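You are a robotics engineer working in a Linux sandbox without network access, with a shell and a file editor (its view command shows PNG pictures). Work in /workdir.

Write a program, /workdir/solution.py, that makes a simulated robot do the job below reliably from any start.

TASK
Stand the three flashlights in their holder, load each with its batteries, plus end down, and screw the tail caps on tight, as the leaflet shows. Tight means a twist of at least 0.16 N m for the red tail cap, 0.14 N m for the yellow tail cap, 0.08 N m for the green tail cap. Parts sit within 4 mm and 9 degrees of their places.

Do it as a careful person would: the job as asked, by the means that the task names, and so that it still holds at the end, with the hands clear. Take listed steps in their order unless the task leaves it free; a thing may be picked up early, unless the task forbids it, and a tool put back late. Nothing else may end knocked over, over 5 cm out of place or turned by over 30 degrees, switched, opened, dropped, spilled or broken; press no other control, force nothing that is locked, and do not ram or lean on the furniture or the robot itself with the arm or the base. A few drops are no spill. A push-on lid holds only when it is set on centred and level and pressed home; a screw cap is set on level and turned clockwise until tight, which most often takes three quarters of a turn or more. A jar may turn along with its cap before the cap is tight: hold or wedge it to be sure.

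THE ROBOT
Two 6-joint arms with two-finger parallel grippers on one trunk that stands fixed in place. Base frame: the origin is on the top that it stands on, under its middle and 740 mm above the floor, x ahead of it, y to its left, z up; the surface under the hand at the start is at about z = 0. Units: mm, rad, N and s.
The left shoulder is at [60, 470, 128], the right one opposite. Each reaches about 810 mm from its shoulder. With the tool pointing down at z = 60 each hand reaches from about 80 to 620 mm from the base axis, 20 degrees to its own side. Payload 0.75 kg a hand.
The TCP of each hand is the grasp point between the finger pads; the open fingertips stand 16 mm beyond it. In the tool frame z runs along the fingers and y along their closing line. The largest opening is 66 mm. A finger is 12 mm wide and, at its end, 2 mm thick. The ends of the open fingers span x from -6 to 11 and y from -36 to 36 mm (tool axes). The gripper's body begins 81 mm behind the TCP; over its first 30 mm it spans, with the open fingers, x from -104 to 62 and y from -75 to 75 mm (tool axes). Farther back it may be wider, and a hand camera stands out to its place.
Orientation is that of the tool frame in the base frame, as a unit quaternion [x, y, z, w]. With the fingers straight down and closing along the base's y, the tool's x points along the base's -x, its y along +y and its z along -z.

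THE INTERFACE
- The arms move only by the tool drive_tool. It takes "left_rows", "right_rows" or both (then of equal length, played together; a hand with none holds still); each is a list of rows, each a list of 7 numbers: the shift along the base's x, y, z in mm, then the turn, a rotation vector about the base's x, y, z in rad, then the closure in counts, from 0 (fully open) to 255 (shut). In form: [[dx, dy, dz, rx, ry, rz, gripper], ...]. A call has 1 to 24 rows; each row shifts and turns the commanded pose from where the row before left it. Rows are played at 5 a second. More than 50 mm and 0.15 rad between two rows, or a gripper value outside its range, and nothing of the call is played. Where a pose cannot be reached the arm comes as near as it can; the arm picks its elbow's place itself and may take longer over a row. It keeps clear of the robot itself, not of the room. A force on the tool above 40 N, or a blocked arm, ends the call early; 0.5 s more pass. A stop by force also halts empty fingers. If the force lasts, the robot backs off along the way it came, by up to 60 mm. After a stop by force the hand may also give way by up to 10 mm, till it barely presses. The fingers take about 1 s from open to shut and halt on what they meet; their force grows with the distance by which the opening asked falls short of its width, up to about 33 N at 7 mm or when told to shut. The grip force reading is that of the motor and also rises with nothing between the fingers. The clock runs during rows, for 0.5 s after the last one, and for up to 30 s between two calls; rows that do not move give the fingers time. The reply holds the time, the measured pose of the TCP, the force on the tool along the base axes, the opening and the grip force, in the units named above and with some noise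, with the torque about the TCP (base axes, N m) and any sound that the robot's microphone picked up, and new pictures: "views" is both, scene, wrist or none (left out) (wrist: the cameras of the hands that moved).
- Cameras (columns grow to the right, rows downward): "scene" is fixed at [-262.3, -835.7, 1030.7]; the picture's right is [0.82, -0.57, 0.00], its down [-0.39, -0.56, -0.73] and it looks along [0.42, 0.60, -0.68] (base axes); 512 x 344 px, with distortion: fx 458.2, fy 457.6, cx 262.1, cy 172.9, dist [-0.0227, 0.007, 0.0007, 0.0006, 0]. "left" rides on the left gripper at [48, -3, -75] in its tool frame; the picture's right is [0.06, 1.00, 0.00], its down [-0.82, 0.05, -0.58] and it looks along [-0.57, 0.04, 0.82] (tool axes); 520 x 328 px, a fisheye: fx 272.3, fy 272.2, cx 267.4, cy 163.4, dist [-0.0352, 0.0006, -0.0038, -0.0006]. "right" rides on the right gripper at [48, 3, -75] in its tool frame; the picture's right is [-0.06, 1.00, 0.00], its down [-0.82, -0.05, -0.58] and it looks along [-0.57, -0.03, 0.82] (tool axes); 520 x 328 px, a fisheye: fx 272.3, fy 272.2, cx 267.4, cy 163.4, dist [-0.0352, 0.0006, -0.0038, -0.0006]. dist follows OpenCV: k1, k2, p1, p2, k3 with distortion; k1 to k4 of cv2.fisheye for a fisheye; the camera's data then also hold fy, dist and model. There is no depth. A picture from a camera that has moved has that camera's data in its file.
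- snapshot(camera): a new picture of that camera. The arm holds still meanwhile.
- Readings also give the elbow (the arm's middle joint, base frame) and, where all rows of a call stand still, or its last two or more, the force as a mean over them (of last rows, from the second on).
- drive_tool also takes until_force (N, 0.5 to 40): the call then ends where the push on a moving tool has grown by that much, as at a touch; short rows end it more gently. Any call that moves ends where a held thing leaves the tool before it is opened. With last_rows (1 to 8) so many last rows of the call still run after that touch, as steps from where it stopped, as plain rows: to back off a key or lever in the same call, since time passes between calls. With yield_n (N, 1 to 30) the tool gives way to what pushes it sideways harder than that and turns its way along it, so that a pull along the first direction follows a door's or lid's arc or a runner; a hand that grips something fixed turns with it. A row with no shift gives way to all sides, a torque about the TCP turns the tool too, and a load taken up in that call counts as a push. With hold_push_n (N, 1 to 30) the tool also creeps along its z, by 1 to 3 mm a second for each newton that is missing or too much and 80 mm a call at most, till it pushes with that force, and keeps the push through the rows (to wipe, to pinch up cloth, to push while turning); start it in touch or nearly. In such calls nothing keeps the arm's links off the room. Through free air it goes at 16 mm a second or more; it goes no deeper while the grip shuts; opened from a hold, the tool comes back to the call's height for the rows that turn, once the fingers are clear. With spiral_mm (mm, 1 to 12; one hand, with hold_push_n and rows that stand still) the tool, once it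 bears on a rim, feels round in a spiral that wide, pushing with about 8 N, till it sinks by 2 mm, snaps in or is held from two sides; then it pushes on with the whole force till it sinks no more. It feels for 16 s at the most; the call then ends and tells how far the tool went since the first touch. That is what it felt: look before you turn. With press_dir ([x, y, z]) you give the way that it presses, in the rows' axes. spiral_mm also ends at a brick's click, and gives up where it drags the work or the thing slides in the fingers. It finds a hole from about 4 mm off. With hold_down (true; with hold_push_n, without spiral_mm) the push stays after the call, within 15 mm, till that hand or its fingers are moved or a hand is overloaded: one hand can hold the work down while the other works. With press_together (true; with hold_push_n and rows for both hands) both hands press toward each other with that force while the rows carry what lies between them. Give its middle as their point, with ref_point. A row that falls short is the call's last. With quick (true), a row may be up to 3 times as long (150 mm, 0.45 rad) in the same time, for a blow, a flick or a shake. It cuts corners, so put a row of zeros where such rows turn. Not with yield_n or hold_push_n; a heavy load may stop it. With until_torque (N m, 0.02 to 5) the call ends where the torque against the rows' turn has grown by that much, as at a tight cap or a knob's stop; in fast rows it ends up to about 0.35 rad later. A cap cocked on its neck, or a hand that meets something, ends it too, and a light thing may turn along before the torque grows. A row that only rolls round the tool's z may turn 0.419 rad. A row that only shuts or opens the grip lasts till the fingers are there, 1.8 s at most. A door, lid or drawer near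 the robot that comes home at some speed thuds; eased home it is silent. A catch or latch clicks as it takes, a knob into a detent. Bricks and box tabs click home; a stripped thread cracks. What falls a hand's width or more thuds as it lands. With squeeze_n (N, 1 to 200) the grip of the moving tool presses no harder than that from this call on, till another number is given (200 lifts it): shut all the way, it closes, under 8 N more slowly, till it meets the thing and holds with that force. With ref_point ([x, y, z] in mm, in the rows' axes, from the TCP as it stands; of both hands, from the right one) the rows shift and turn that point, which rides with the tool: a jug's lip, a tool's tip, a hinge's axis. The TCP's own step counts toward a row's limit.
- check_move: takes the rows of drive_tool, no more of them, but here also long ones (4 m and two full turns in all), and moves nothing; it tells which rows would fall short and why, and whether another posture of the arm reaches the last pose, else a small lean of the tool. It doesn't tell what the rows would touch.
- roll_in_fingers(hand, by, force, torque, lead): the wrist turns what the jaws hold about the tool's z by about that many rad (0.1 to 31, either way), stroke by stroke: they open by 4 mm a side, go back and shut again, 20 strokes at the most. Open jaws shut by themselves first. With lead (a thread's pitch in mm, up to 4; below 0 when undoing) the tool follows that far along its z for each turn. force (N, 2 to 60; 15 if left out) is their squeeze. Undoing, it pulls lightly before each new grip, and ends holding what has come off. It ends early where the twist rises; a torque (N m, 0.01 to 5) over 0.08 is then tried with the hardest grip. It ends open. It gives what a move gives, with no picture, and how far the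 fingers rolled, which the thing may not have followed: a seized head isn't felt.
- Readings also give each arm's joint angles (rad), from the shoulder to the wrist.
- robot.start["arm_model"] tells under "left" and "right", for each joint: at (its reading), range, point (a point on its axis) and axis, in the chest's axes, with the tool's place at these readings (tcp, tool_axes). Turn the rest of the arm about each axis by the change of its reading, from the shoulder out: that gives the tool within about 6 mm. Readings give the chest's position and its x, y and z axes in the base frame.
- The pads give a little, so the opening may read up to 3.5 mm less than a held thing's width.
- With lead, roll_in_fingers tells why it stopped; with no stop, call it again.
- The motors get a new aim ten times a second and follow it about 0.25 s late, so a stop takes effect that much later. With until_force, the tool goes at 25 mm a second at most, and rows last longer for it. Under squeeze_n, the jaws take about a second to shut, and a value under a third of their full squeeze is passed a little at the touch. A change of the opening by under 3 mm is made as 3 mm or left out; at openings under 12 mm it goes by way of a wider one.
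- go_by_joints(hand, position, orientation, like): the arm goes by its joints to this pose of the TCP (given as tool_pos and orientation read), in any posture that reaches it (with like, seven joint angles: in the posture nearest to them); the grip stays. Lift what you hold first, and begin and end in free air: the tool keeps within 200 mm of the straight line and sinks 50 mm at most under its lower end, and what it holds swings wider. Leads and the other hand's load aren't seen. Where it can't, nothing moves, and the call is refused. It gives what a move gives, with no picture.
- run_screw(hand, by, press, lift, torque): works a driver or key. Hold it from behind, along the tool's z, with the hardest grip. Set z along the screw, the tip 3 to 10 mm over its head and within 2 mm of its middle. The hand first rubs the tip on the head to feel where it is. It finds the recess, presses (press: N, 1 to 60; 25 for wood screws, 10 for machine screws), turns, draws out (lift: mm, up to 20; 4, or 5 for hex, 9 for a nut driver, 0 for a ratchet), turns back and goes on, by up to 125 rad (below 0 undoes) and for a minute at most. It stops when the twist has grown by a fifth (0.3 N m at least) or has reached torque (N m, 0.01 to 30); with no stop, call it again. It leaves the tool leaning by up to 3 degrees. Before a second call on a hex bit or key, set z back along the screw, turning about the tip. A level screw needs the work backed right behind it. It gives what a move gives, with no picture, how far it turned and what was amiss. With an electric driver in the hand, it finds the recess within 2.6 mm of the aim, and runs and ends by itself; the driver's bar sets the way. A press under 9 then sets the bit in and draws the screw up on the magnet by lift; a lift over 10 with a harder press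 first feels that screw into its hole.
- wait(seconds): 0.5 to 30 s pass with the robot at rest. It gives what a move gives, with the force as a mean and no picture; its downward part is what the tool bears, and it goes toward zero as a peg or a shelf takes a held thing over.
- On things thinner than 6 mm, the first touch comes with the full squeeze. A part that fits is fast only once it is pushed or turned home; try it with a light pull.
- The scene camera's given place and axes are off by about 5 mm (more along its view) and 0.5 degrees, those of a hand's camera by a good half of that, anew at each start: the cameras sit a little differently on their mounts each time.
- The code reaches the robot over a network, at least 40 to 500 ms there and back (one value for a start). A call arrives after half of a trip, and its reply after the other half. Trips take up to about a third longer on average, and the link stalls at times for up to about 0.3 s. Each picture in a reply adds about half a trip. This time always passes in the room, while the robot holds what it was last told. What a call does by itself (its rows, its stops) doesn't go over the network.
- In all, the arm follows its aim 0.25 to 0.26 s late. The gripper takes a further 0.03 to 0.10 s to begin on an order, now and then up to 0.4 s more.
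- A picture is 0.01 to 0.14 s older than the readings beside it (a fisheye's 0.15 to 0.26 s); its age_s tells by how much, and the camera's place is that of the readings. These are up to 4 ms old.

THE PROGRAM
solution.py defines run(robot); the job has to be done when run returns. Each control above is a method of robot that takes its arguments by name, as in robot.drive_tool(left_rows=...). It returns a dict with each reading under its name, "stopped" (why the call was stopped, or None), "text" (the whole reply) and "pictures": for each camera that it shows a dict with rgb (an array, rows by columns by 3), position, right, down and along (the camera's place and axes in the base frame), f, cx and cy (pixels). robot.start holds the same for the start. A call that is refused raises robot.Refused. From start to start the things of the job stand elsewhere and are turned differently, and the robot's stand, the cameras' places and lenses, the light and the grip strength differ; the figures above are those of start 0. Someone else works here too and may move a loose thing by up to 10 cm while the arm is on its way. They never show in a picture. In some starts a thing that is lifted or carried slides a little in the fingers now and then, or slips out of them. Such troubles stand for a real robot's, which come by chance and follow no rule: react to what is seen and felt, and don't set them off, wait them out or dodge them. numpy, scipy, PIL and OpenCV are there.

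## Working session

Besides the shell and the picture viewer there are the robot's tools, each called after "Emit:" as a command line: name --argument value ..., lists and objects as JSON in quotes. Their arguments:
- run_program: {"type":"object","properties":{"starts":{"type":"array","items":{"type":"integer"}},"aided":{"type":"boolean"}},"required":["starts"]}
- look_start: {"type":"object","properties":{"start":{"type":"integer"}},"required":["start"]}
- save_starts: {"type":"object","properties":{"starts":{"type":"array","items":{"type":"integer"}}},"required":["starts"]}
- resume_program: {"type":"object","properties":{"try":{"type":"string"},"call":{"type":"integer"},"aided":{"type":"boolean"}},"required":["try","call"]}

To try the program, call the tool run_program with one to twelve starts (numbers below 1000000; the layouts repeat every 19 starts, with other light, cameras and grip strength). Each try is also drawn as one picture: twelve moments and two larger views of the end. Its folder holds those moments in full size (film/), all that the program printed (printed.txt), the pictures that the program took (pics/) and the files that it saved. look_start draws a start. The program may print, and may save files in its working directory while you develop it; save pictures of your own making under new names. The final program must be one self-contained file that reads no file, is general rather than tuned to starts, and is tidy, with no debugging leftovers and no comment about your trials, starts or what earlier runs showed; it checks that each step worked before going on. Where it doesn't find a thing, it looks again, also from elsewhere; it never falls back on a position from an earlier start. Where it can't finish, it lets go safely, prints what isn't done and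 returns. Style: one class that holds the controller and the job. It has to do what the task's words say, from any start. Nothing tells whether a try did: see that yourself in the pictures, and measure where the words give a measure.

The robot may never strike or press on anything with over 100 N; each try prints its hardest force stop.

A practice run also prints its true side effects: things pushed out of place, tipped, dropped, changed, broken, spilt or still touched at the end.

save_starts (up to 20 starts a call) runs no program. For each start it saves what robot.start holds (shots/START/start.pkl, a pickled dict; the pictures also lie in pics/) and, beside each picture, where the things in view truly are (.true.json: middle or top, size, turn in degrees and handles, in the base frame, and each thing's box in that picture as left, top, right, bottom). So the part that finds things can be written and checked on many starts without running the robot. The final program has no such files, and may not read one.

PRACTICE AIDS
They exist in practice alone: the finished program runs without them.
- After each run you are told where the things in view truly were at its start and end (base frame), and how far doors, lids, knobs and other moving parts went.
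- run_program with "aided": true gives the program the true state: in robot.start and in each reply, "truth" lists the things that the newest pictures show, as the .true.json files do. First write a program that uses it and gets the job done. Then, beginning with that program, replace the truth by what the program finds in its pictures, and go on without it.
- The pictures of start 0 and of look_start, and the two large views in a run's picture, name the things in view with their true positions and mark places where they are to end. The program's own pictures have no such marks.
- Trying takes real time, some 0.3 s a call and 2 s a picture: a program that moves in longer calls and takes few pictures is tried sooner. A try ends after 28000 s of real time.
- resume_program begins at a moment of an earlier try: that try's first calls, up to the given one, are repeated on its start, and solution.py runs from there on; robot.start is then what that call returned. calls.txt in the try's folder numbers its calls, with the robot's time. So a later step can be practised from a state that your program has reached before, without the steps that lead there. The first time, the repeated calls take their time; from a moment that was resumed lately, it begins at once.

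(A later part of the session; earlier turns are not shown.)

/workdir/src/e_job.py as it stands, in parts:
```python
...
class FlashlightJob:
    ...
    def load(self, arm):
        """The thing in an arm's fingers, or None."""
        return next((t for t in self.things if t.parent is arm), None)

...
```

```bash
cd /workdir && cat src/f_plan.py src/g_steps.py
```

```text
    # ------------------------------------------------------------ planning

    def goal_of(self, thing):
        """Where a thing is to be let go: in which base, at which poses, and how far above them it enters."""
        kit = thing.kit
        if thing.kind == "light":
            return Bag(base=self.holder, entry=SOCKET_TOP - PLATE_TOP, tilts=(0, 0.9, 1.1) if thing.fallen else (0,),
                       seats=[shift(kit.socket, SOCKET_Y, PLATE_TOP) @ spin(a) for a in circle(6)])
        entry, tilts = (17.0, (0.95, 1.1, 1.25, 1.4)) if thing.kind == "cell" else (CAP_ENTRY, (0,))
        return Bag(base=self.light_of(kit), entry=entry, tilts=tilts,
                   seats=[shift(0, 0, kit.height - entry) @ spin(a) for a in circle(24)])

    def light_of(self, kit):
        return next(t for t in self.things if t.kit is kit and t.kind == "light")

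    def hover_height(self, thing):
        """How far above its grasp the hand waits, with the fingertips clear of the thing."""
        return {"light": 56.0, "cap": 40.0, "cell": thing.radius + 28}[thing.kind]

    def rate_picks(self, arm, thing, pose, grasps):
        world = self.world(arm, [thing], with_other=False)
        world.floor = -12.0
        return rate(arm.hand, [pose @ G for G in grasps], (0, self.hover_height(thing)), hand_balls(open_width(thing)), world)

    def rate_seats(self, arm, thing, goal, grasp):
        """How awkward each seat of a goal is for a thing held with this grasp."""
        poses = [self.pose(goal.base) @ seat @ grasp for seat in goal.seats]
        world = self.world(arm, [thing] + [goal.base] * (thing.kind != "light"), with_other=False)
        world.floor = -12.0
        return rate(arm.hand, poses, (0, goal.entry + 16), hand_balls(grip_width(thing) + 14), world)

    def plan(self, thing, pose, goal):
        """The best arm and grasp to take a thing from a pose to a goal, or None; a held thing keeps its grasp."""
        if pose is None:
            cost = self.rate_seats(thing.parent, thing, goal, inverse(thing.pose)).min()
            return Bag(cost=cost, arm=thing.parent, grasp=None) if np.isfinite(cost) else None
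        lying = abs(pose[2, 2]) < 0.5
        down = np.arctan2(-pose[2, 1], -pose[2, 0])
        spins = down + np.array([0, -0.25, 0.25]) if lying else circle(24)
        period = 4 if len(goal.seats) == 6 else 1
        best = Bag(cost=np.inf)
        for arm in (arm for arm in self.arms if self.load(arm) in (None, thing)):
            for tilt, roll in [(tilt, roll) for tilt in goal.tilts for roll in ((0, np.pi) if tilt else (0,))]:
                grasps = [spin(a) @ grasp_pose(thing, tilt, roll) for a in spins]
                costs = self.rate_picks(arm, thing, pose, grasps) + 0.7 * (tilt - goal.tilts[len(goal.tilts) // 3])**2 + 1.5 * roll
                costs += 25 * (spins - down)**2 if lying else 0
                costs += 0.4 * self.setbacks * self.rng.uniform(size=len(costs))
                for n in range(period):
                    if np.isfinite(costs[n::period]).any():
                        costs[n::period] += self.rate_seats(arm, thing, goal, grasps[n]).min()
                if costs.min() < best.cost:
                    best = Bag(cost=costs.min(), arm=arm, grasp=grasps[np.argmin(costs)])
        return best if np.isfinite(best.cost) else None

    def plan_relay(self, thing, pose, goal=None):
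        """A free spot on the table, as a goal, from which an arm can go on to the goal; with the plan to get there.

        A cell is laid down there, and so is anything that stands on its wrong end; all else is stood up.
        """
        spots = map_points()[::3, ::3][ndimage.binary_erosion(self.bare, np.ones((7, 7)))[::3, ::3]]
        inverted = self.pose(thing)[2, 2] < -0.5
        lay = inverted or thing.kind == "cell"
        world = Bag(**{**vars(self.world(self.arms[0], [thing], False)), "floor": -99.0})
        room = gaps(spots + 12 * UP, world) - (max(thing.length / 2, thing.radius) if lay else thing.radius)
        reach = np.array([np.linalg.norm((spots - SHOULDER[hand])[:, :2], axis=1) for hand in HANDS])
        order = np.argsort(reach.max(0) - 2 * np.minimum(room, 60))
        best = Bag(cost=np.inf)
        for count, n in enumerate(order[room[order] > 18][:150]):
            if count >= 24 and np.isfinite(best.cost):
                break
            stance = stances(thing, True)[-2 - self.rng.integers(24)] if lay else np.eye(4)
            resting = shift(*(spots[n] - middle(thing, stance) * [1, 1, 0])) @ stance
            tilts = (2.2, 2.4) if inverted else (1.2, 1.55, 1.9) if lay else (0, 0.25, 0.5, 0.8)
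            stop = Bag(base=None, entry=0.0, tilts=tilts, seats=[resting @ spin(a) for a in circle(24)])
            second = Bag(cost=0.0) if goal is None or inverted else self.plan(thing, resting, goal)
            first = second and self.plan(thing, pose, stop)
            if first and first.cost + second.cost + ramp(room[n], 50, 15) < best.cost:
                best = Bag(cost=first.cost + second.cost + ramp(room[n], 50, 15), plan=first, goal=stop)
        return best if np.isfinite(best.cost) else None

    # ------------------------------------------------------------ handling

    def set_opening(self, arm, width):
        grip = int(round(255 * (1 - width / FULL_OPENING)))
        if grip != arm.grip:
            arm.grip = grip
            self.play(arm, [], still=2)

    def miss(self, arm, goal, tip):
        """How far the tool's point tip is from where it is at the goal: sideways, and upward."""
        d = apply(self.pose(arm), tip) - apply(goal, tip)
        return np.hypot(d[0], d[1]), d[2]

    def steer(self, arm, goal, tip, sideways, upward=2.0, step=6.0):
        """Moves to a pose, and on until the point tip is within these distances of its place."""
        for attempt in range(5):
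            off, high = self.miss(arm, goal, tip)
            turned = np.abs(self.pose(arm) - goal)[:3, :3].max()
            if off < sideways and abs(high) < upward and turned < 0.03:
                break
            if np.hypot(off, high) > 5 or turned > 0.04:
                self.glide(arm, goal, step, tip)
            else:
                self.trim(arm, goal, tip, sideways, upward)

    def arrive(self, arm, goal, heights):
        """Travels to the first of these heights above a pose that the arm reaches with room around it."""
        world, on_tool = self.world(arm, with_other=False), self.on_tool(arm)
        postures = [q for q in (backward(arm.hand, shift(0, 0, z) @ goal) for z in heights) if q is not None]
        if not postures:
            raise Mishap(f"the {arm.hand} arm can't reach that far")
        self.travel(arm, next((q for q in postures if clearance(arm.hand, q, on_tool, world).min() > 20), postures[-1]))

    def pick(self, arm, thing, grasp):
        """Takes a thing from the table and lifts it."""
        def goal(height=0.0):
            return shift(0, 0, height) @ self.pose(thing) @ grasp

        hover = self.hover_height(thing)
        self.set_opening(arm, open_width(thing))
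        self.arrive(arm, goal(), hover + np.array([70, 45, 20, 0]))
        self.look([arm], thing)
        self.steer(arm, goal(hover), PADS, 2.5, 5.0, 10.0)
        view, = self.look([arm], thing)
        if thing.kind == "cell" and plus_sign(view, thing, self.relative(thing, arm.camera)[0], self.pose(thing)[2, :3]) < 0:
            self.forget(thing)
            raise Mishap(f"the {thing.name} has its plus end the other way")
        self.steer(arm, goal(9), PADS, 2.0, 4.0)
        self.look([arm], thing)
        self.steer(arm, goal(), PADS, 1.2, 1.2, 4.0)
        self.set_opening(arm, 0)
        if not -5 < self.opening(arm) - grip_width(thing) < 2:
            self.set_opening(arm, open_width(thing))
            raise Mishap(f"the fingers did not close on the {thing.name}")
        self.attach(thing, arm)
        self.centre_in_fingers(thing)
        self.rise(arm, 45, 8.0)
        self.look([arm], thing)

    def centre_in_fingers(self, thing):
        """Tells the filter that the closing fingers have brought a thing's axis midway between them."""
        about_pads = adjoint(inverse(thing.pose) @ shift(*PADS))
        self.cov[thing.slot, thing.slot] += about_pads @ np.diag(np.array([0.8, 3, 0.8, 0.03, 0.03, 0.03])**2) @ about_pads.T
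        axis, pinch = thing.pose[:3, 2], apply(inverse(thing.pose), PADS) * UP
        pose = frame(Rotation.align_vectors(axis * [1, 0, 1], axis)[0].as_matrix() @ thing.pose[:3, :3])
        pose[:3, 3] = apply(thing.pose, pinch) * [1, 0, 1] - apply(pose, pinch)
        normal = unit(np.cross(axis, [0, 1, 0]))
        spread = np.diag([1e4, 0.3**2, 1e4, 10, 10, 10])
        spread[3:, 3:] -= (10 - 0.015**2) * np.outer(normal, normal)
        self.constrain(thing, thing.parent, pose, about_pads @ spread @ about_pads.T)

    def least_known_way(self, thing, base):
        """The level direction in which a thing's place in a base is least known, scaled by that doubt."""
        H = self.pose(thing)[:2, :3] @ self.relative(thing, base)[1][:3]
        values, vectors = np.linalg.eigh(H @ self.cov @ H.T)
        return vectors[:, 1] * np.sqrt(values[1])

    def line_up(self, arm, thing, goal):
        """Carries a held thing to just above its goal.

        Returns the tool's pose for any height above the seat, and the arms whose cameras see it.
        """
        costs = self.rate_seats(arm, thing, goal, inverse(thing.pose))
        seat, watcher = goal.seats[np.argmin(costs)], self.other(arm)
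        eyes, watched = [arm], [thing] + [goal.base] * (goal.base is not None)
        if not np.isfinite(costs.min()):
            raise Mishap(f"the {thing.name} can't be brought to its place the way it is held")

        def tool(height):
            return self.pose(goal.base) @ shift(0, 0, height) @ seat @ inverse(thing.pose)

        self.arrive(arm, tool(goal.entry), (42, 32, 22))
        mouth = apply(self.pose(goal.base) @ seat, UP * goal.entry)
        if goal.base is not None and self.watch(watcher, mouth, mouth - self.pose(arm.camera)[:3, 3]):
            eyes.append(watcher)
        self.look(eyes, *watched)
        self.steer(arm, tool(goal.entry + 16), thing.pose[:3, 3], 2.5, 5.0)
        self.look(eyes, *watched)
        if goal.base is not None:
            self.steer(arm, tool(goal.entry + 6), thing.pose[:3, 3], 1.0, 3.0)
            for attempt in range(4):
                self.look(eyes, *watched)
                blind = self.least_known_way(thing, goal.base)
                if attempt < 2 and np.linalg.norm(blind) > 0.6 and watcher in eyes:
                    self.watch(watcher, mouth, blind)
                elif self.miss(arm, tool(0), thing.pose[:3, 3])[0] < 1.0:
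                    break
                self.steer(arm, tool(goal.entry + 6), thing.pose[:3, 3], 0.7, 3.0)
        return tool, eyes

    def insert(self, arm, thing, goal, press):
        """Lowers a held thing into its base, down to the seat and by press beyond; returns the arms that watch."""
        tool, eyes = self.line_up(arm, thing, goal)
        tip = thing.pose[:3, 3]
        for twist in (0, 0.15, -0.3, 0.45, -0.6) if thing.kind == "light" else (0, 0):
            thing.pose = thing.pose @ spin(twist)
            self.glide(arm, tool(goal.entry - 9), 3.0, tip, free=False)
            if self.miss(arm, tool(0), tip)[1] < goal.entry - 5.5:
                break
        else:
            raise Mishap(f"the {thing.name} does not go in")
        self.glide(arm, tool(-press), 4.0, tip, free=False)
        self.look(eyes, goal.base, thing)
        off, high = self.miss(arm, tool(0), thing.pose[:3, 3])
        if off > 4 or high > goal.entry - 9:
            raise Mishap(f"the {thing.name} has not gone in")
        return eyes

    def let_go(self, arm, thing, base):
        self.attach(thing, base)
        self.cov[thing.slot, thing.slot] += np.diag(np.array([1.5, 1.5, 3, 0.03, 0.03, 0.03])**2)
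        self.set_opening(arm, open_width(thing))

    def set_down(self, arm, thing, goal):
        """Stands a held thing on the table."""
        tool, _ = self.line_up(arm, thing, goal)
        self.steer(arm, tool(4), thing.pose[:3, 3], 4.0, 2.0)
        self.glide(arm, tool(-2), 2.5, thing.pose[:3, 3], free=False)
        self.let_go(arm, thing, None)
        self.rest_on_table(thing)
        self.rise(arm, self.hover_height(thing), 10.0)
        self.look([arm], thing)

    def fetch(self, thing):
        """Gets a thing into a hand that can take it to its goal, by way of the table if need be."""
        goal = self.goal_of(thing)
        if thing.parent in self.arms:
            return thing.parent, goal
        plan = self.plan(thing, self.pose(thing), goal)
        if plan is None:
            relay = self.plan_relay(thing, goal)
            if relay is None:
                raise Mishap(f"no way was found to handle the {thing.name}")
            self.pick(relay.plan.arm, thing, relay.plan.grasp)
            self.set_down(relay.plan.arm, thing, relay.goal)
            return self.fetch(thing)
        self.pick(plan.arm, thing, plan.grasp)
        return plan.arm, goal

    # ------------------------------------------------------------ the job

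    def settle(self, light):
        """Tells the filter that a flashlight, left to itself, stands upright somewhere in its socket."""
        seat = max(self.goal_of(light).seats, key=lambda T: T[:3, 0] @ light.pose[:3, 0])
        self.cov[light.slot, light.slot] += np.diag(np.array([1, 1, 2, 0.03, 0.03, 0.03])**2)
        self.constrain(light, self.holder, seat, np.diag(np.array([0.6, 0.6, 0.2, 0.002, 0.002, 0.03])**2))

    def stand_light(self, light):
        arm, goal = self.fetch(light)
        eyes = self.insert(arm, light, goal, 1.0)
        self.let_go(arm, light, self.holder)
        self.settle(light)
        light.done = True
        self.rise(arm, self.hover_height(light), 10.0)
        self.look(eyes, light)

    def load_cell(self, cell):
        arm, goal = self.fetch(cell)
        light, eyes = goal.base, self.insert(arm, cell, goal, 0.0)
        self.set_opening(arm, open_width(cell))
        if (self.share(self.snap(arm), cell) or 0) > 0.3:
            self.set_opening(arm, 0)
            raise Mishap(f"the {cell.name} does not slide down")
        cell.parent, cell.pose, cell.done = None, None, True
        if all(t.done for t in self.things if t.kind == "cell" and t.kit is cell.kit):
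            light.parts[-1].material = PALE
        self.settle(light)
        self.rise(arm, 40, 10.0)
        self.look(eyes[-1:])

    def recover(self):
        """Gets the hands into free air after a mishap, and notes what has slipped out of them."""
        for arm in self.arms:
            thing = self.load(arm)
            if thing is not None and self.opening(arm) < grip_width(thing) - 8:
                thing.fallen = True
                self.forget(thing)
                self.set_opening(arm, 30)
            if clearance(arm.hand, self.posture(arm), self.on_tool(arm), self.world(arm, with_other=False)).min() < 20:
                self.rise(arm, 45, 8.0)
        for light in self.things:
            if light.kind == "light" and light.done and self.is_known(light):
                self.settle(light)

    def carry_out(self, step, thing):
        """Does one step of the job, and tries again after a mishap."""
        for self.setbacks in range(6):
            try:
                if self.setbacks:
                    self.recover()
                if thing.done:
                    return
                for needed in (self.holder, thing):
                    if not self.is_known(needed):
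                        self.search(needed)
                return step(thing)
            except (Mishap, self.robot.Refused) as mishap:
                self.note(f"{mishap}")

    def note(self, text):
        print(text)
```

```bash
cd /workdir && cat dev/rec.py dev/x2.py dev/x4.py dev/build.py dev/ed.py dev/calls.py dev/m4.py dev/ov.py dev/rr.py dev/rq.py; ls; ls runs 2>/dev/null | tail -30
```

```text
import pickle, time, traceback
np.set_printoptions(suppress=True,linewidth=200,precision=1)
class Rec:
    def __init__(s,robot): s.r=robot; s.start=robot.start; s.Refused=robot.Refused; s.log=[('start',{},robot.start)]
    def __getattr__(s,n):
        def f(**k):
            r=getattr(s.r,n)(**k); s.log.append((n,k,r)); return r
        return f
    def save(s): pickle.dump(s.log,open('log.pkl','wb'))
def tname(t): return {'D':'d cell','C':'c cell','AA':'penlight cell'}[t.kit.cell] if t.kind=='cell' else 'flashlight holder' if t.kind=='holder' else t.name
def short(t): return f"{t.name[0]}{t.kind[0] if t.kind!='cell' else t.name[-1]}"
class Dev(FlashlightJob):
    n=0; notes=[]; goal=None; lines=[]; moves=''; last_truth={}
    def say(s,*a): s.lines.append(' '.join(map(str,a)))
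    def order(s,c,**k):
        r=super().order(c,**k)
        if r.get('stopped') or r.get('sound') or c!='drive_tool': s.say('  STOP',len(s.robot.log)-1,c,r.get('stopped'),'|',r.get('sound'))
        return r
    def measure(s,view,thing,extra=0.0):
        r=super().measure(view,thing,extra)
        if r: s.notes.append((thing,f"{short(thing)}{'+' if np.ndim(extra) else ''}{r.support:.2f}/{r.surprise:.0f}"))
        return r
    def true(s,t):
        c=middle(t,s.pose(t)); L=[x for x in s.robot.log[-1][2].get('truth',[]) if x['name']==tname(t)]
        return min(L,key=lambda x:np.linalg.norm(c-x['centre'])) if L else None
    def glide(s,arm,goal,step=6.0,tip=np.zeros(3),**k):
        r=super().glide(arm,goal,step,tip,**k); s.moves+='g%.1f,%.1f '%s.miss(arm,goal,tip); return r
    def trim(s,arm,goal,tip,*a):
        r=super().trim(arm,goal,tip,*a); s.moves+='t%.1f,%.1f '%s.miss(arm,goal,tip); return r
    def follow(s,v,wanted=()):
        s.notes=[]; arm=v.arm
        try: return super().follow(v,wanted)
        finally:
            s.n+=1; f=2; im=cv2.resize(v.picture['rgb'],None,fx=f,fy=f,interpolation=cv2.INTER_CUBIC)
            for t,T in s.bodies(v):
                if t.kind=='cell' and t.done: continue
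                for u in contour(v,t,T,s.bodies(v,t)).uv: cv2.circle(im,tuple(np.round(((u+0.5)*f-0.5)*16).astype(int)),12,(0,255,255),-1,cv2.LINE_AA,4)
            cv2.putText(im,str(s.n),(10,640),0,1.2,(255,255,255),2); cv2.imwrite(f'o{s.n:03d}.jpg',im[...,::-1])
            txt=''; W=[w for w in wanted if s.is_known(w)]
            if len(W)==2:
                a,b=W if W[0].parent in s.arms else W[::-1]; T,H=s.relative(a,b); R=s.pose(b)[:3,:3]
                seat=np.array([a.kit.socket,SOCKET_Y,PLATE_TOP]) if b is s.holder else UP*(a.kit or b.kit).height
                txt=f'tip {R@(T[:3,3]-seat)} sd {np.sqrt(np.diag(H@s.cov@H.T))[:3]} lean {(R@T[:3,2])[:2]*57.3}'
                ta,tb=s.true(a),s.true(b)
                if ta and tb: txt+=f" err {middle(a,s.pose(a))-middle(b,s.pose(b))-np.subtract(ta['centre'],tb['centre'])} tilt {ta['tilt']}"
            elif len(W)==1:
                a=W[0]; T=s.relative(a,arm)[0]; txt=f'in tool {T[:3,3]} op {s.opening(arm)}'; ta=s.true(a)
                if ta: txt+=f" err {middle(a,s.pose(a))-ta['centre']} tilt {ta['tilt']}"
            s.say(f' {s.n} c{len(s.robot.log)-1} {arm.hand[0]}',' '.join(txt.split()),' '.join(x for t,x in s.notes if any(t is w for w in wanted)),'<',s.moves,'#',' '.join(x for t,x in s.notes if not any(t is w for w in wanted))); s.moves=''
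    def forget(s,t): s.say('FORGET',t.name); super().forget(t)
    def pick(s,arm,t,g): s.say('PICK',t.name,arm.hand,round(s.reading['time'])); super().pick(arm,t,g)
    def watch(s,arm,p,b):
        r=super().watch(arm,p,b); d=p-s.pose(arm.camera)[:3,3]; s.moves+='w%d,%.0f,%.2f '%(r,np.linalg.norm(d),abs(unit(d[:2])@unit(b[:2]))); return r
    def line_up(s,arm,t,g): s.say('LINE',t.name); return super().line_up(arm,t,g)
    def dump(s): open('notes.txt','w').write('\n'.join(s.lines)+'\n'); s.robot.save()
    def checkpoint(s,name):
        pickle.dump(flatten({k:v for k,v in vars(s).items() if k not in('robot','notes','note')}),open(name+'.pkl','wb')); s.say('CHECK',name,len(s.robot.log)-1)

def flatten(state):
    """plain-data copy of the job's state (Bags become numbered dicts)"""
    table=[]; ids={}
    def go(x):
        if isinstance(x,Bag):
            if any(x is k for k in KITS): return ('KIT',KITS.index(x))
            if id(x) not in ids: ids[id(x)]=len(table); table.append(None); table[ids[id(x)]]={k:go(v) for k,v in vars(x).items()}
            return ('BAG',ids[id(x)])
        if isinstance(x,list): return [go(v) for v in x]
        return x
    return {k:go(v) for k,v in state.items()},table
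def restore(robot,path):
    state,table=pickle.load(open(path,'rb')); bags=[Bag() for _ in table]
    def go(x):
        if isinstance(x,tuple) and len(x)==2 and isinstance(x[0],str): return KITS[x[1]] if x[0]=='KIT' else bags[x[1]]
        if isinstance(x,list): return [go(v) for v in x]
        return x
    for b,d in zip(bags,table): vars(b).update({k:go(v) for k,v in d.items()})
    j=Dev.__new__(Dev); vars(j).update({k:go(v) for k,v in state.items()}); j.robot=Rec(robot); j.reading=robot.start; return j
def cap_test(j,cap):
    arm, goal = j.fetch(cap)
    tool, eyes = j.line_up(arm, cap, goal)
    def tr():
        a,b=j.true(cap),j.true(goal.base)
        j.say('   TRUE',a and {k:a[k] for k in a if k not in('name','box','size')},b and (b['centre'],b['yaw'],b['tilt']), 'F',j.reading[arm.hand+'_contact_force'],j.reading[arm.hand+'_moment'],j.reading[arm.hand+'_tool_pos'],j.reading[arm.hand+'_joint angles'][-1])
    for h in (-1,-4,-8):
        j.glide(arm, tool(goal.entry+h), 2.0, cap.pose[:3,3],free=False); j.look(eyes,cap,goal.base); tr()
    j.checkpoint('on_'+cap.kit.name)
    for k in range(4):
        r=j.order('roll_in_fingers',hand=arm.hand,by=3.0,lead=1.5,torque=1.4*cap.kit.twist,force=15); j.say(r['text'].split('chest axes')[1][50:700], r['text'][:100].split('time')[0])
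        j.look(eyes); tr()
    j.resync(arm); j.let_go(arm,cap,goal.base); cap.done=True
    j.rise(arm,45,10.0); j.look(eyes)
def run(robot):
    j=Dev(Rec(robot)); j.note=lambda t:(print(t),j.say('MISHAP',t))
    try:
        j.survey()
        for k in (2,0,1): j.carry_out(j.stand_light,j.light_of(KITS[k]))
        for t in j.things:
            if t.kind=='cell': j.carry_out(j.load_cell,t)
        j.checkpoint('cells')
        for t in j.things:
            if t.kind=='cap': j.carry_out(lambda t:cap_test(j,t),t)
    finally: j.dump()
import pickle
def run(robot):
    rng=np.random.default_rng(1); out=[]; hand='right'
    T0=frame(Rotation.from_quat(robot.start[hand+'_orientation']).as_matrix(),robot.start[hand+'_tool_pos']); q0=backward(hand,T0,1)
    def probe(q):
        rows=[]; T=T0
        for qq in np.linspace(q0,q,7)[1:]:
            U=forward(hand,qq); rows.append([*(U[:3,3]-T[:3,3]).tolist(),*rotation_vector(U[:3,:3]@T[:3,:3].T).tolist(),0]); T=U
        try: r=robot.check_move(right_rows=rows)
        except robot.Refused as e: return 'refused '+str(e)
        return r['text']
    for q in ([.466,-.16,2.60,.53,1.15,.577],[.466,-.14,2.618,.53,1.13,.577],[.466,-.10,2.63,.54,1.08,.55],[.466,-.05,2.64,.55,1.0,.53]):
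        print(q,forward(hand,q)[:3,3].round(),probe(np.array(q))[:600])
    n=0
    while n<500:
        q=np.array([rng.uniform(-0.2,1.7),rng.uniform(-0.9,0.6),rng.uniform(2.0,2.95),rng.uniform(-1.5,1.5),rng.uniform(0.2,2.1),rng.uniform(-2.9,2.9)])
        T=forward(hand,q)
        if T[2,3]<15 or T[2,3]>260 or T[2,2]>-0.3 or T[0,3]<20: continue
        n+=1; out.append((q,probe(q)))
    pickle.dump(out,open('probe.pkl','wb'))
import sys,os
src=''.join(open('/workdir/src/'+f).read() for f in sorted(os.listdir('/workdir/src')) if f.endswith('.py'))
for f in sys.argv[1:]: src+='\n\n'+open('/workdir/dev/'+f).read()
open('/workdir/solution.py','w').write(src)
def sub(path, old, new):
    path='/workdir/src/'+path; s=open(path).read(); assert s.count(old)==1,(path,s.count(old),old); open(path,'w').write(s.replace(old,new))
def between(path, a, b, new):
    path='/workdir/src/'+path; s=open(path).read(); i=s.index(a); j=len(s) if b is None else s.index(b,i+1); open(path,'w').write(s[:i]+new+s[j:])
import sys,pickle,os,numpy as np
src=''.join(open('/workdir/src/'+f).read() for f in sorted(os.listdir('/workdir/src')) if f.endswith('.py')); exec(src)
np.set_printoptions(suppress=True,linewidth=220,precision=1)
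run,hand,a,b=sys.argv[1],sys.argv[2],int(sys.argv[3]),int(sys.argv[4])
L=pickle.load(open(f'/workdir/runs/{run}/log.pkl','rb'))
rd=lambda r:frame(Rotation.from_quat(r[hand+'_orientation']).as_matrix(),r[hand+'_tool_pos'])
cmd=rd(L[0][2]); mount=inverse(cmd)@read_picture(L[0][2]['pictures'][hand]).pose
for i,(n,k,r) in enumerate(L[:b+1]):
    for row in k.get(hand+'_rows',[]): cmd=frame(Rotation.from_rotvec(row[3:6]).as_matrix()@cmd[:3,:3],cmd[:3,3]+row[:3])
    if i>=a:
        if n=='snapshot':
            if k['camera']==hand: T=read_picture(r['pictures'][hand]).pose@inverse(mount); print(i,'snap   ',T[:3,3],'q',np.round(1000*backward(hand,T,1)))
        else:
            T=rd(r); q=backward(hand,T,1); qc=backward(hand,cmd,1)
            print(i,n[:5],len(k.get(hand+'_rows',[])),T[:3,3],'q',np.round(1000*q),'lag',None if qc is None else np.round(1000*(qc-q)),cmd[:3,3]-T[:3,3],'F',r[hand+'_contact_force'],'op',r[hand+'_opening'],r['stopped'] or '',[x for x in r['text'].split('\n') if x and not x.startswith(('left','right','chest','time','stopped'))] or '')
    if n!='snapshot' and n!='start' and r['stopped'] and (hand+'_rows' in k or k.get('hand')==hand): cmd=rd(r)
import sys,pickle,os,re,numpy as np, collections
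src=''.join(open('/workdir/src/'+f).read() for f in sorted(os.listdir('/workdir/src')) if f.endswith('.py')); exec(src)
np.set_printoptions(suppress=True,linewidth=220,precision=1)
for run in sys.argv[1:]:
    L=pickle.load(open(f'/workdir/runs/{run}/log.pkl','rb')); print(run); grip={'left':0,'right':0}; last=L[0][2]; seen=[]
    for i,(n,k,r) in enumerate(L):
        if 'truth' in r and r['truth']: seen=r['truth']
        if n=='drive_tool':
            extra=[x for x in r['text'].split('\n') if x and not x.startswith(('left','right','chest','time'))]
            if extra: print('   ',i,extra)
            for h in HANDS:
                if h+'_rows' in k:
                    g=k[h+'_rows'][-1][6]; p=np.array(r[h+'_tool_pos'])
                    if g==255 and grip[h]!=255 and p[2]<60: print(i,h[0],'close at',p,r[h+'_opening'])
                    if grip[h]==255 and g!=255 and p[2]>140 and last[h+'_opening']<33.5 and last[h+'_opening']>5:
                        c=[x for x in seen if 'cell' in x['name'] and x['centre'][2]>120]; c=sorted(c,key=lambda x:np.linalg.norm(x['centre']-p))[:1]
                        l=[x for x in seen if x['name'].endswith('flashlight')]; l=sorted(l,key=lambda x:np.linalg.norm((x['centre']-p)[:2]))[:1]
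                        if c: print(i,h[0],'   open',round(r['time']-last['time'],1),'s',[(x['name'][:6],x['centre'],x['tilt']) for x in c+l])
                    grip[h]=g
            last=r
import sys,cv2,numpy as np
run=sys.argv[1]; ims=[cv2.imread(f'/workdir/runs/{run}/o{int(n):03d}.jpg') for n in sys.argv[2:]]
cols=1 if len(ims)==1 else 2 if len(ims)<=6 else 3; f=1 if len(ims)<=2 else 0.8 if len(ims)<=4 else 0.62
ims=[cv2.resize(i,None,fx=f,fy=f,interpolation=cv2.INTER_AREA) for i in ims]
while len(ims)%cols: ims.append(ims[0]*0)
cv2.imwrite('/workdir/v/a.png',np.vstack([np.hstack(ims[i:i+cols]) for i in range(0,len(ims),cols)]))
"""replay a run's own solution from a checkpoint: RUN name hook"""
import sys,pickle,os,re
RUN,name=sys.argv[1:3]; os.makedirs('/tmp/rp',exist_ok=True); os.chdir('/tmp/rp')
L=pickle.load(open(f'/workdir/runs/{RUN}/log.pkl','rb'))
at=int(re.search(f'CHECK {name} (\\d+)',open(f'/workdir/runs/{RUN}/notes.txt').read())[1])
class End(Exception): pass
class Replay:
    class Refused(Exception): pass
    def __init__(s): s.i=at; s.start=next(L[i][2] for i in range(at,-1,-1) if L[i][0]!='snapshot')
    def __getattr__(s,n):
        def f(**k):
            s.i+=1
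            if s.i>=len(L) or L[s.i][0]!=n: raise End((s.i,n))
            return L[s.i][2]
        return f
exec(open(f'/workdir/runs/{RUN}/solution.py').read()); Rec.save=lambda s:None
j=restore(Replay(),f'/workdir/runs/{RUN}/{name}.pkl'); j.note=print
try: exec(open('/workdir/dev/'+sys.argv[3]).read())
except End as e: print('end',e)
"""replay the CURRENT sources (with rec.py and an experiment) against a run's log, as far as the calls agree in kind"""
import sys,pickle,os
run=sys.argv[1]
os.makedirs('/tmp/rp',exist_ok=True); os.chdir('/tmp/rp')
src=''.join(open('/workdir/src/'+f).read() for f in sorted(os.listdir('/workdir/src')) if f.endswith('.py'))
exec(src+open('/workdir/dev/rec.py').read())
L=pickle.load(open(f'/workdir/runs/{run}/log.pkl','rb'))
class End(Exception): pass
class Replay:
    class Refused(Exception): pass
    def __init__(s): s.start=L[0][2]; s.i=0
    def __getattr__(s,n):
        def f(**k):
            s.i+=1
            while s.i<len(L) and L[s.i][0]!=n and n=='snapshot': s.i+=1
            if s.i>=len(L): raise End((s.i,n))
            if L[s.i][0]!=n: s.i-=1; k=max(i for i in range(s.i+1) if L[i][0]!='snapshot'); return L[k][2]
            return L[s.i][2]
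        return f
Rec.save=lambda s:None
exec(open('/workdir/dev/'+sys.argv[2]).read())
dev
pics
runs
shots
solution.py
src
start0
v
011_start12
011_start3
012_start1
012_start2
013_start19
013_start20
013_start21
013_start22
013_start25
013_start27
013_start29
013_start32
013_start34
013_start36
014_start7
014_start9
015_start2
015_start7
015_start9
016_start2
016_start7
017_start2
018_start2
018_start7
018_start9
019_start2
019_start7
019_start9
020_start2
tmp
```

View /workdir/start0/pics/000_scene.png

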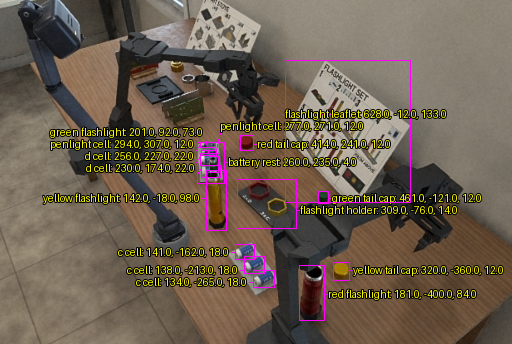

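```bash
cd /workdir && ls runs/019_start7 | head -20; grep -n "TRUE\|STOP\|CHECK" runs/019_start7/notes.txt | cut -c1-330 | head -30; python - <<'E'
import pickle
L=pickle.load(open('/workdir/runs/019_start7/log.pkl','rb'))
print(L[5][2]['text'])
print(L[5][2].keys())
for n,k,r in L:
    if n=='roll_in_fingers': print(r['text'][:1200]); break
E
```

```text
calls.txt
cells.pkl
film
film.png
log.pkl
notes.txt
o001.jpg
o002.jpg
o003.jpg
o004.jpg
o005.jpg
o006.jpg
o007.jpg
o008.jpg
o009.jpg
o010.jpg
o011.jpg
o012.jpg
o013.jpg
o014.jpg
183:CHECK cells 428
221:   TRUE {'centre': [227.0, -8.0, 218.0], 'yaw': 72.0, 'tilt': 1, 'foot_top_z': [205.0, 230.0]} ([229.0, -10.0, 108.0], 98.0, 0) F [1.4, 3.8, 8.1] [-0.29, 0.03, 0.0] [227.7, -14.1, 227.9] -1.866
224:   TRUE {'centre': [227.0, -10.0, 214.0], 'yaw': 71.0, 'tilt': 0, 'foot_top_z': [201.0, 226.0]} ([228.0, -9.0, 108.0], 99.0, 0) F [5.1, 12.7, 6.7] [-0.28, 0.12, 0.03] [228.1, -14.9, 223.9] -1.861
227:   TRUE {'centre': [228.0, -9.0, 213.0], 'yaw': 72.0, 'tilt': 0, 'foot_top_z': [201.0, 226.0]} ([228.0, -9.0, 108.0], 99.0, 0) F [3.9, 8.2, 12.3] [-0.41, 0.0, -0.08] [228.8, -15.1, 223.7] -1.864
228:CHECK on_yellow 489
229:  STOP 490 roll_in_fingers None | None
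235:   TRUE {'centre': [229.0, -10.0, 213.0], 'yaw': -102.0, 'tilt': 0, 'foot_top_z': [201.0, 225.0]} ([229.0, -10.0, 108.0], 98.0, 0) F [1.8, 3.7, 3.4] [-0.1, 0.07, 0.02] [225.9, -17.1, 206.9] 1.131
236:  STOP 493 roll_in_fingers None | None
242:   TRUE {'centre': [229.0, -10.0, 212.0], 'yaw': 87.0, 'tilt': 0, 'foot_top_z': [200.0, 224.0]} ([229.0, -10.0, 108.0], 97.0, 0) F [-1.5, -4.6, -1.4] [-0.09, 0.05, 0.02] [226.0, -17.5, 206.7] 2.023
243:  STOP 496 roll_in_fingers None | None
249:   TRUE {'centre': [229.0, -10.0, 211.0], 'yaw': -82.0, 'tilt': 0, 'foot_top_z': [199.0, 223.0]} ([229.0, -10.0, 108.0], 99.0, 0) F [-3.1, -6.8, -3.6] [0.12, -0.01, -0.01] [226.0, -17.5, 210.3] 1.868
250:  STOP 499 roll_in_fingers the force on the tool changed by as much as was asked; the commanded pose is now the measured one | None
257:   TRUE {'centre': [229.0, -10.0, 211.0], 'yaw': -156.0, 'tilt': 0, 'foot_top_z': [199.0, 223.0]} ([229.0, -10.0, 108.0], 97.0, 0) F [-2.7, -6.4, -5.8] [0.14, -0.05, -0.03] [225.0, -16.4, 217.1] 3.053
time: 16.5
left_tool_pos: [286.5, 117.4, 341.7]
left_orientation: [-0.628, 0.743, -0.231, -0.012]
left_contact_force: [-3.7, 5.3, -4.5]
left_moment: [0.18, 0.1, -0.01]
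left_opening: 65.9
left_finger_force: 0.1
left_joint angles: [1.021, -0.054, 0.0, 1.323, -0.045, 1.408, 2.421]
left_elbow: [82.9, 432.8, 431.2]
right_tool_pos: [274.1, -493.7, 355.3]
right_orientation: [0.049, 0.997, 0.007, 0.051]
right_contact_force: [4.1, 0.1, 4.4]
right_moment: [-0.02, 0.15, -0.04]
right_opening: 65.9
right_finger_force: 0.0
right_joint angles: [-0.129, -0.445, 0.0, 1.569, 0.023, 1.918, -0.023]
right_elbow: [-15.1, -459.9, 424.0]
left joints allow a turn about the tool's z of: [5.411, -0.524]
chest position: [0.1, -0.0, 128.0]
chest axes: [[1.0, 0.0, 0.0], [0.0, 1.0, 0.0], [0.0, 0.0, 1.0]]
dict_keys(['stopped', 'text', 'time', 'left_tool_pos', 'left_orientation', 'left_contact_force', 'left_moment', 'left_opening', 'left_finger_force', 'left_joint angles', 'left_elbow', 'right_tool_pos', 'right_orientation', 'right_contact_force', 'right_moment', 'right_opening', 'right_finger_force', 'right_joint angles', 'right_elbow', "left joints allow a turn about the tool's z of", 'chest position', 'chest axes', 'truth', 'pictures'])
time: 870.9
left_tool_pos: [225.7, 190.0, 294.4]
left_orientation: [0.607, 0.644, -0.336, 0.322]
left_contact_force: [1.7, -1.0, -0.4]
left_mean force: [0.85, -0.54, -0.24]
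left_moment: [0.06, 0.01, -0.02]
left_opening: 47.0
left_finger_force: 20.9
left_joint angles: [0.613, -0.525, 0.0, 2.129, 0.881, 1.049, -1.162]
left_elbow: [-21.1, 527.0, 417.1]
right_tool_pos: [225.9, -17.1, 206.9]
right_orientation: [-0.039, 0.999, 0.006, -0.015]
right_contact_force: [1.8, 3.7, 3.4]
right_mean force: [2.19, 4.57, 4.01]
right_moment: [-0.1, 0.07, 0.02]
right_opening: 60.2
right_finger_force: 0.1
right_joint angles: [1.206, 0.45, 0.0, 1.005, 0.033, 1.686, 1.131]
right_elbow: [126.0, -298.1, 372.1]
chest position: [0.1, -0.0, 128.0]
chest axes: [[1.0, 0.0, 0.0], [0.0, 1.0, 0.0], [0.0, 0.0, 1.0]]
fingers rolled: 3.002
strokes: 2
```

```bash
cd /workdir && python - <<'E'
import re,glob,numpy as np
# residuals after glides in earlier notes
G=[]
for f in glob.glob('runs/019_*/notes.txt'):
    for l in open(f):
        if '<' in l:
            m=l.split('<')[1].split('#')[0].split()
            e=[np.hypot(*map(float,x[1:].split(','))) for x in m if x[0] in 'gt']
            if e and max(e)>6: print(f[5:15],l.split()[0],' '.join(m))
E
grep -n "cell" runs/019_start7/log.pkl | head -0; python - <<'E'
import pickle
L=pickle.load(open('/workdir/runs/019_start7/log.pkl','rb'))
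for i in range(428,400,-1):
    t=L[i][2].get('truth')
    if t and L[i][0]=='snapshot':
        for x in t: print(i,x['name'],x['centre'],x.get('foot_top_z'))
        break
E
```

```text
019_start9 18 g1.4,-0.3 t1.3,-0.8 t1.0,-1.6 t0.7,-2.4 t1.7,-1.9 g0.5,-7.6
019_start9 137 g1.5,-12.6 g1.0,-13.8 g0.4,0.1
019_start2 23 g3.5,-5.3 g2.1,4.1
019_start2 48 g1.8,-6.2 g0.2,3.9
019_start2 56 g2.1,-6.2 g1.9,3.9
019_start2 66 t0.8,-0.7 t1.3,-1.3 t0.8,-1.3 t0.9,-0.1 t0.9,0.5 g2.3,7.4 g1.2,5.5 g3.9,-7.0 g0.5,1.9
019_start2 90 g1.0,10.3 g1.8,-0.4
019_start2 151 g2.2,12.3 g2.1,12.3 g1.9,12.3 g1.9,12.3 g1.9,12.3 g29.2,-0.9
019_start2 267 g6.2,3.1 g0.4,-0.4
019_start7 37 g9.7,-6.0 g1.6,5.0 g0.6,-3.6
019_start7 43 g1.6,6.7
019_start7 113 g1.0,-8.2 g0.9,-4.6
019_start7 136 t0.3,-6.6 g1.0,6.0 g0.4,-0.5
428 flashlight holder [233.0, -14.0, 14.0] [0.0, 28.0]
428 red flashlight [243.0, -99.0, 94.0] [10.0, 178.0]
428 d cell [242.0, -100.0, 85.0] [54.0, 115.0]
428 d cell [244.0, -99.0, 146.0] [115.0, 176.0]
428 yellow flashlight [228.0, -10.0, 108.0] [10.0, 206.0]
428 c cell [228.0, -10.0, 129.0] [104.0, 154.0]
428 c cell [228.0, -10.0, 79.0] [54.0, 104.0]
428 c cell [228.0, -9.0, 178.0] [154.0, 203.0]
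428 green flashlight [215.0, 72.0, 83.0] [10.0, 157.0]
428 penlight cell [215.0, 71.0, 79.0] [54.0, 104.0]
428 penlight cell [215.0, 72.0, 129.0] [104.0, 155.0]
428 red tail cap [387.0, 33.0, 12.0] [0.0, 24.0]
428 yellow tail cap [79.0, -134.0, 12.0] [0.0, 24.0]
428 green tail cap [375.0, -126.0, 12.0] [0.0, 24.0]
428 battery rest [258.0, 249.0, 4.0] [0.0, 8.0]
428 flashlight leaflet [624.0, -31.0, 133.0] [0.0, 265.0]grep: runs/019_start7/log.pkl: binary file matches
```

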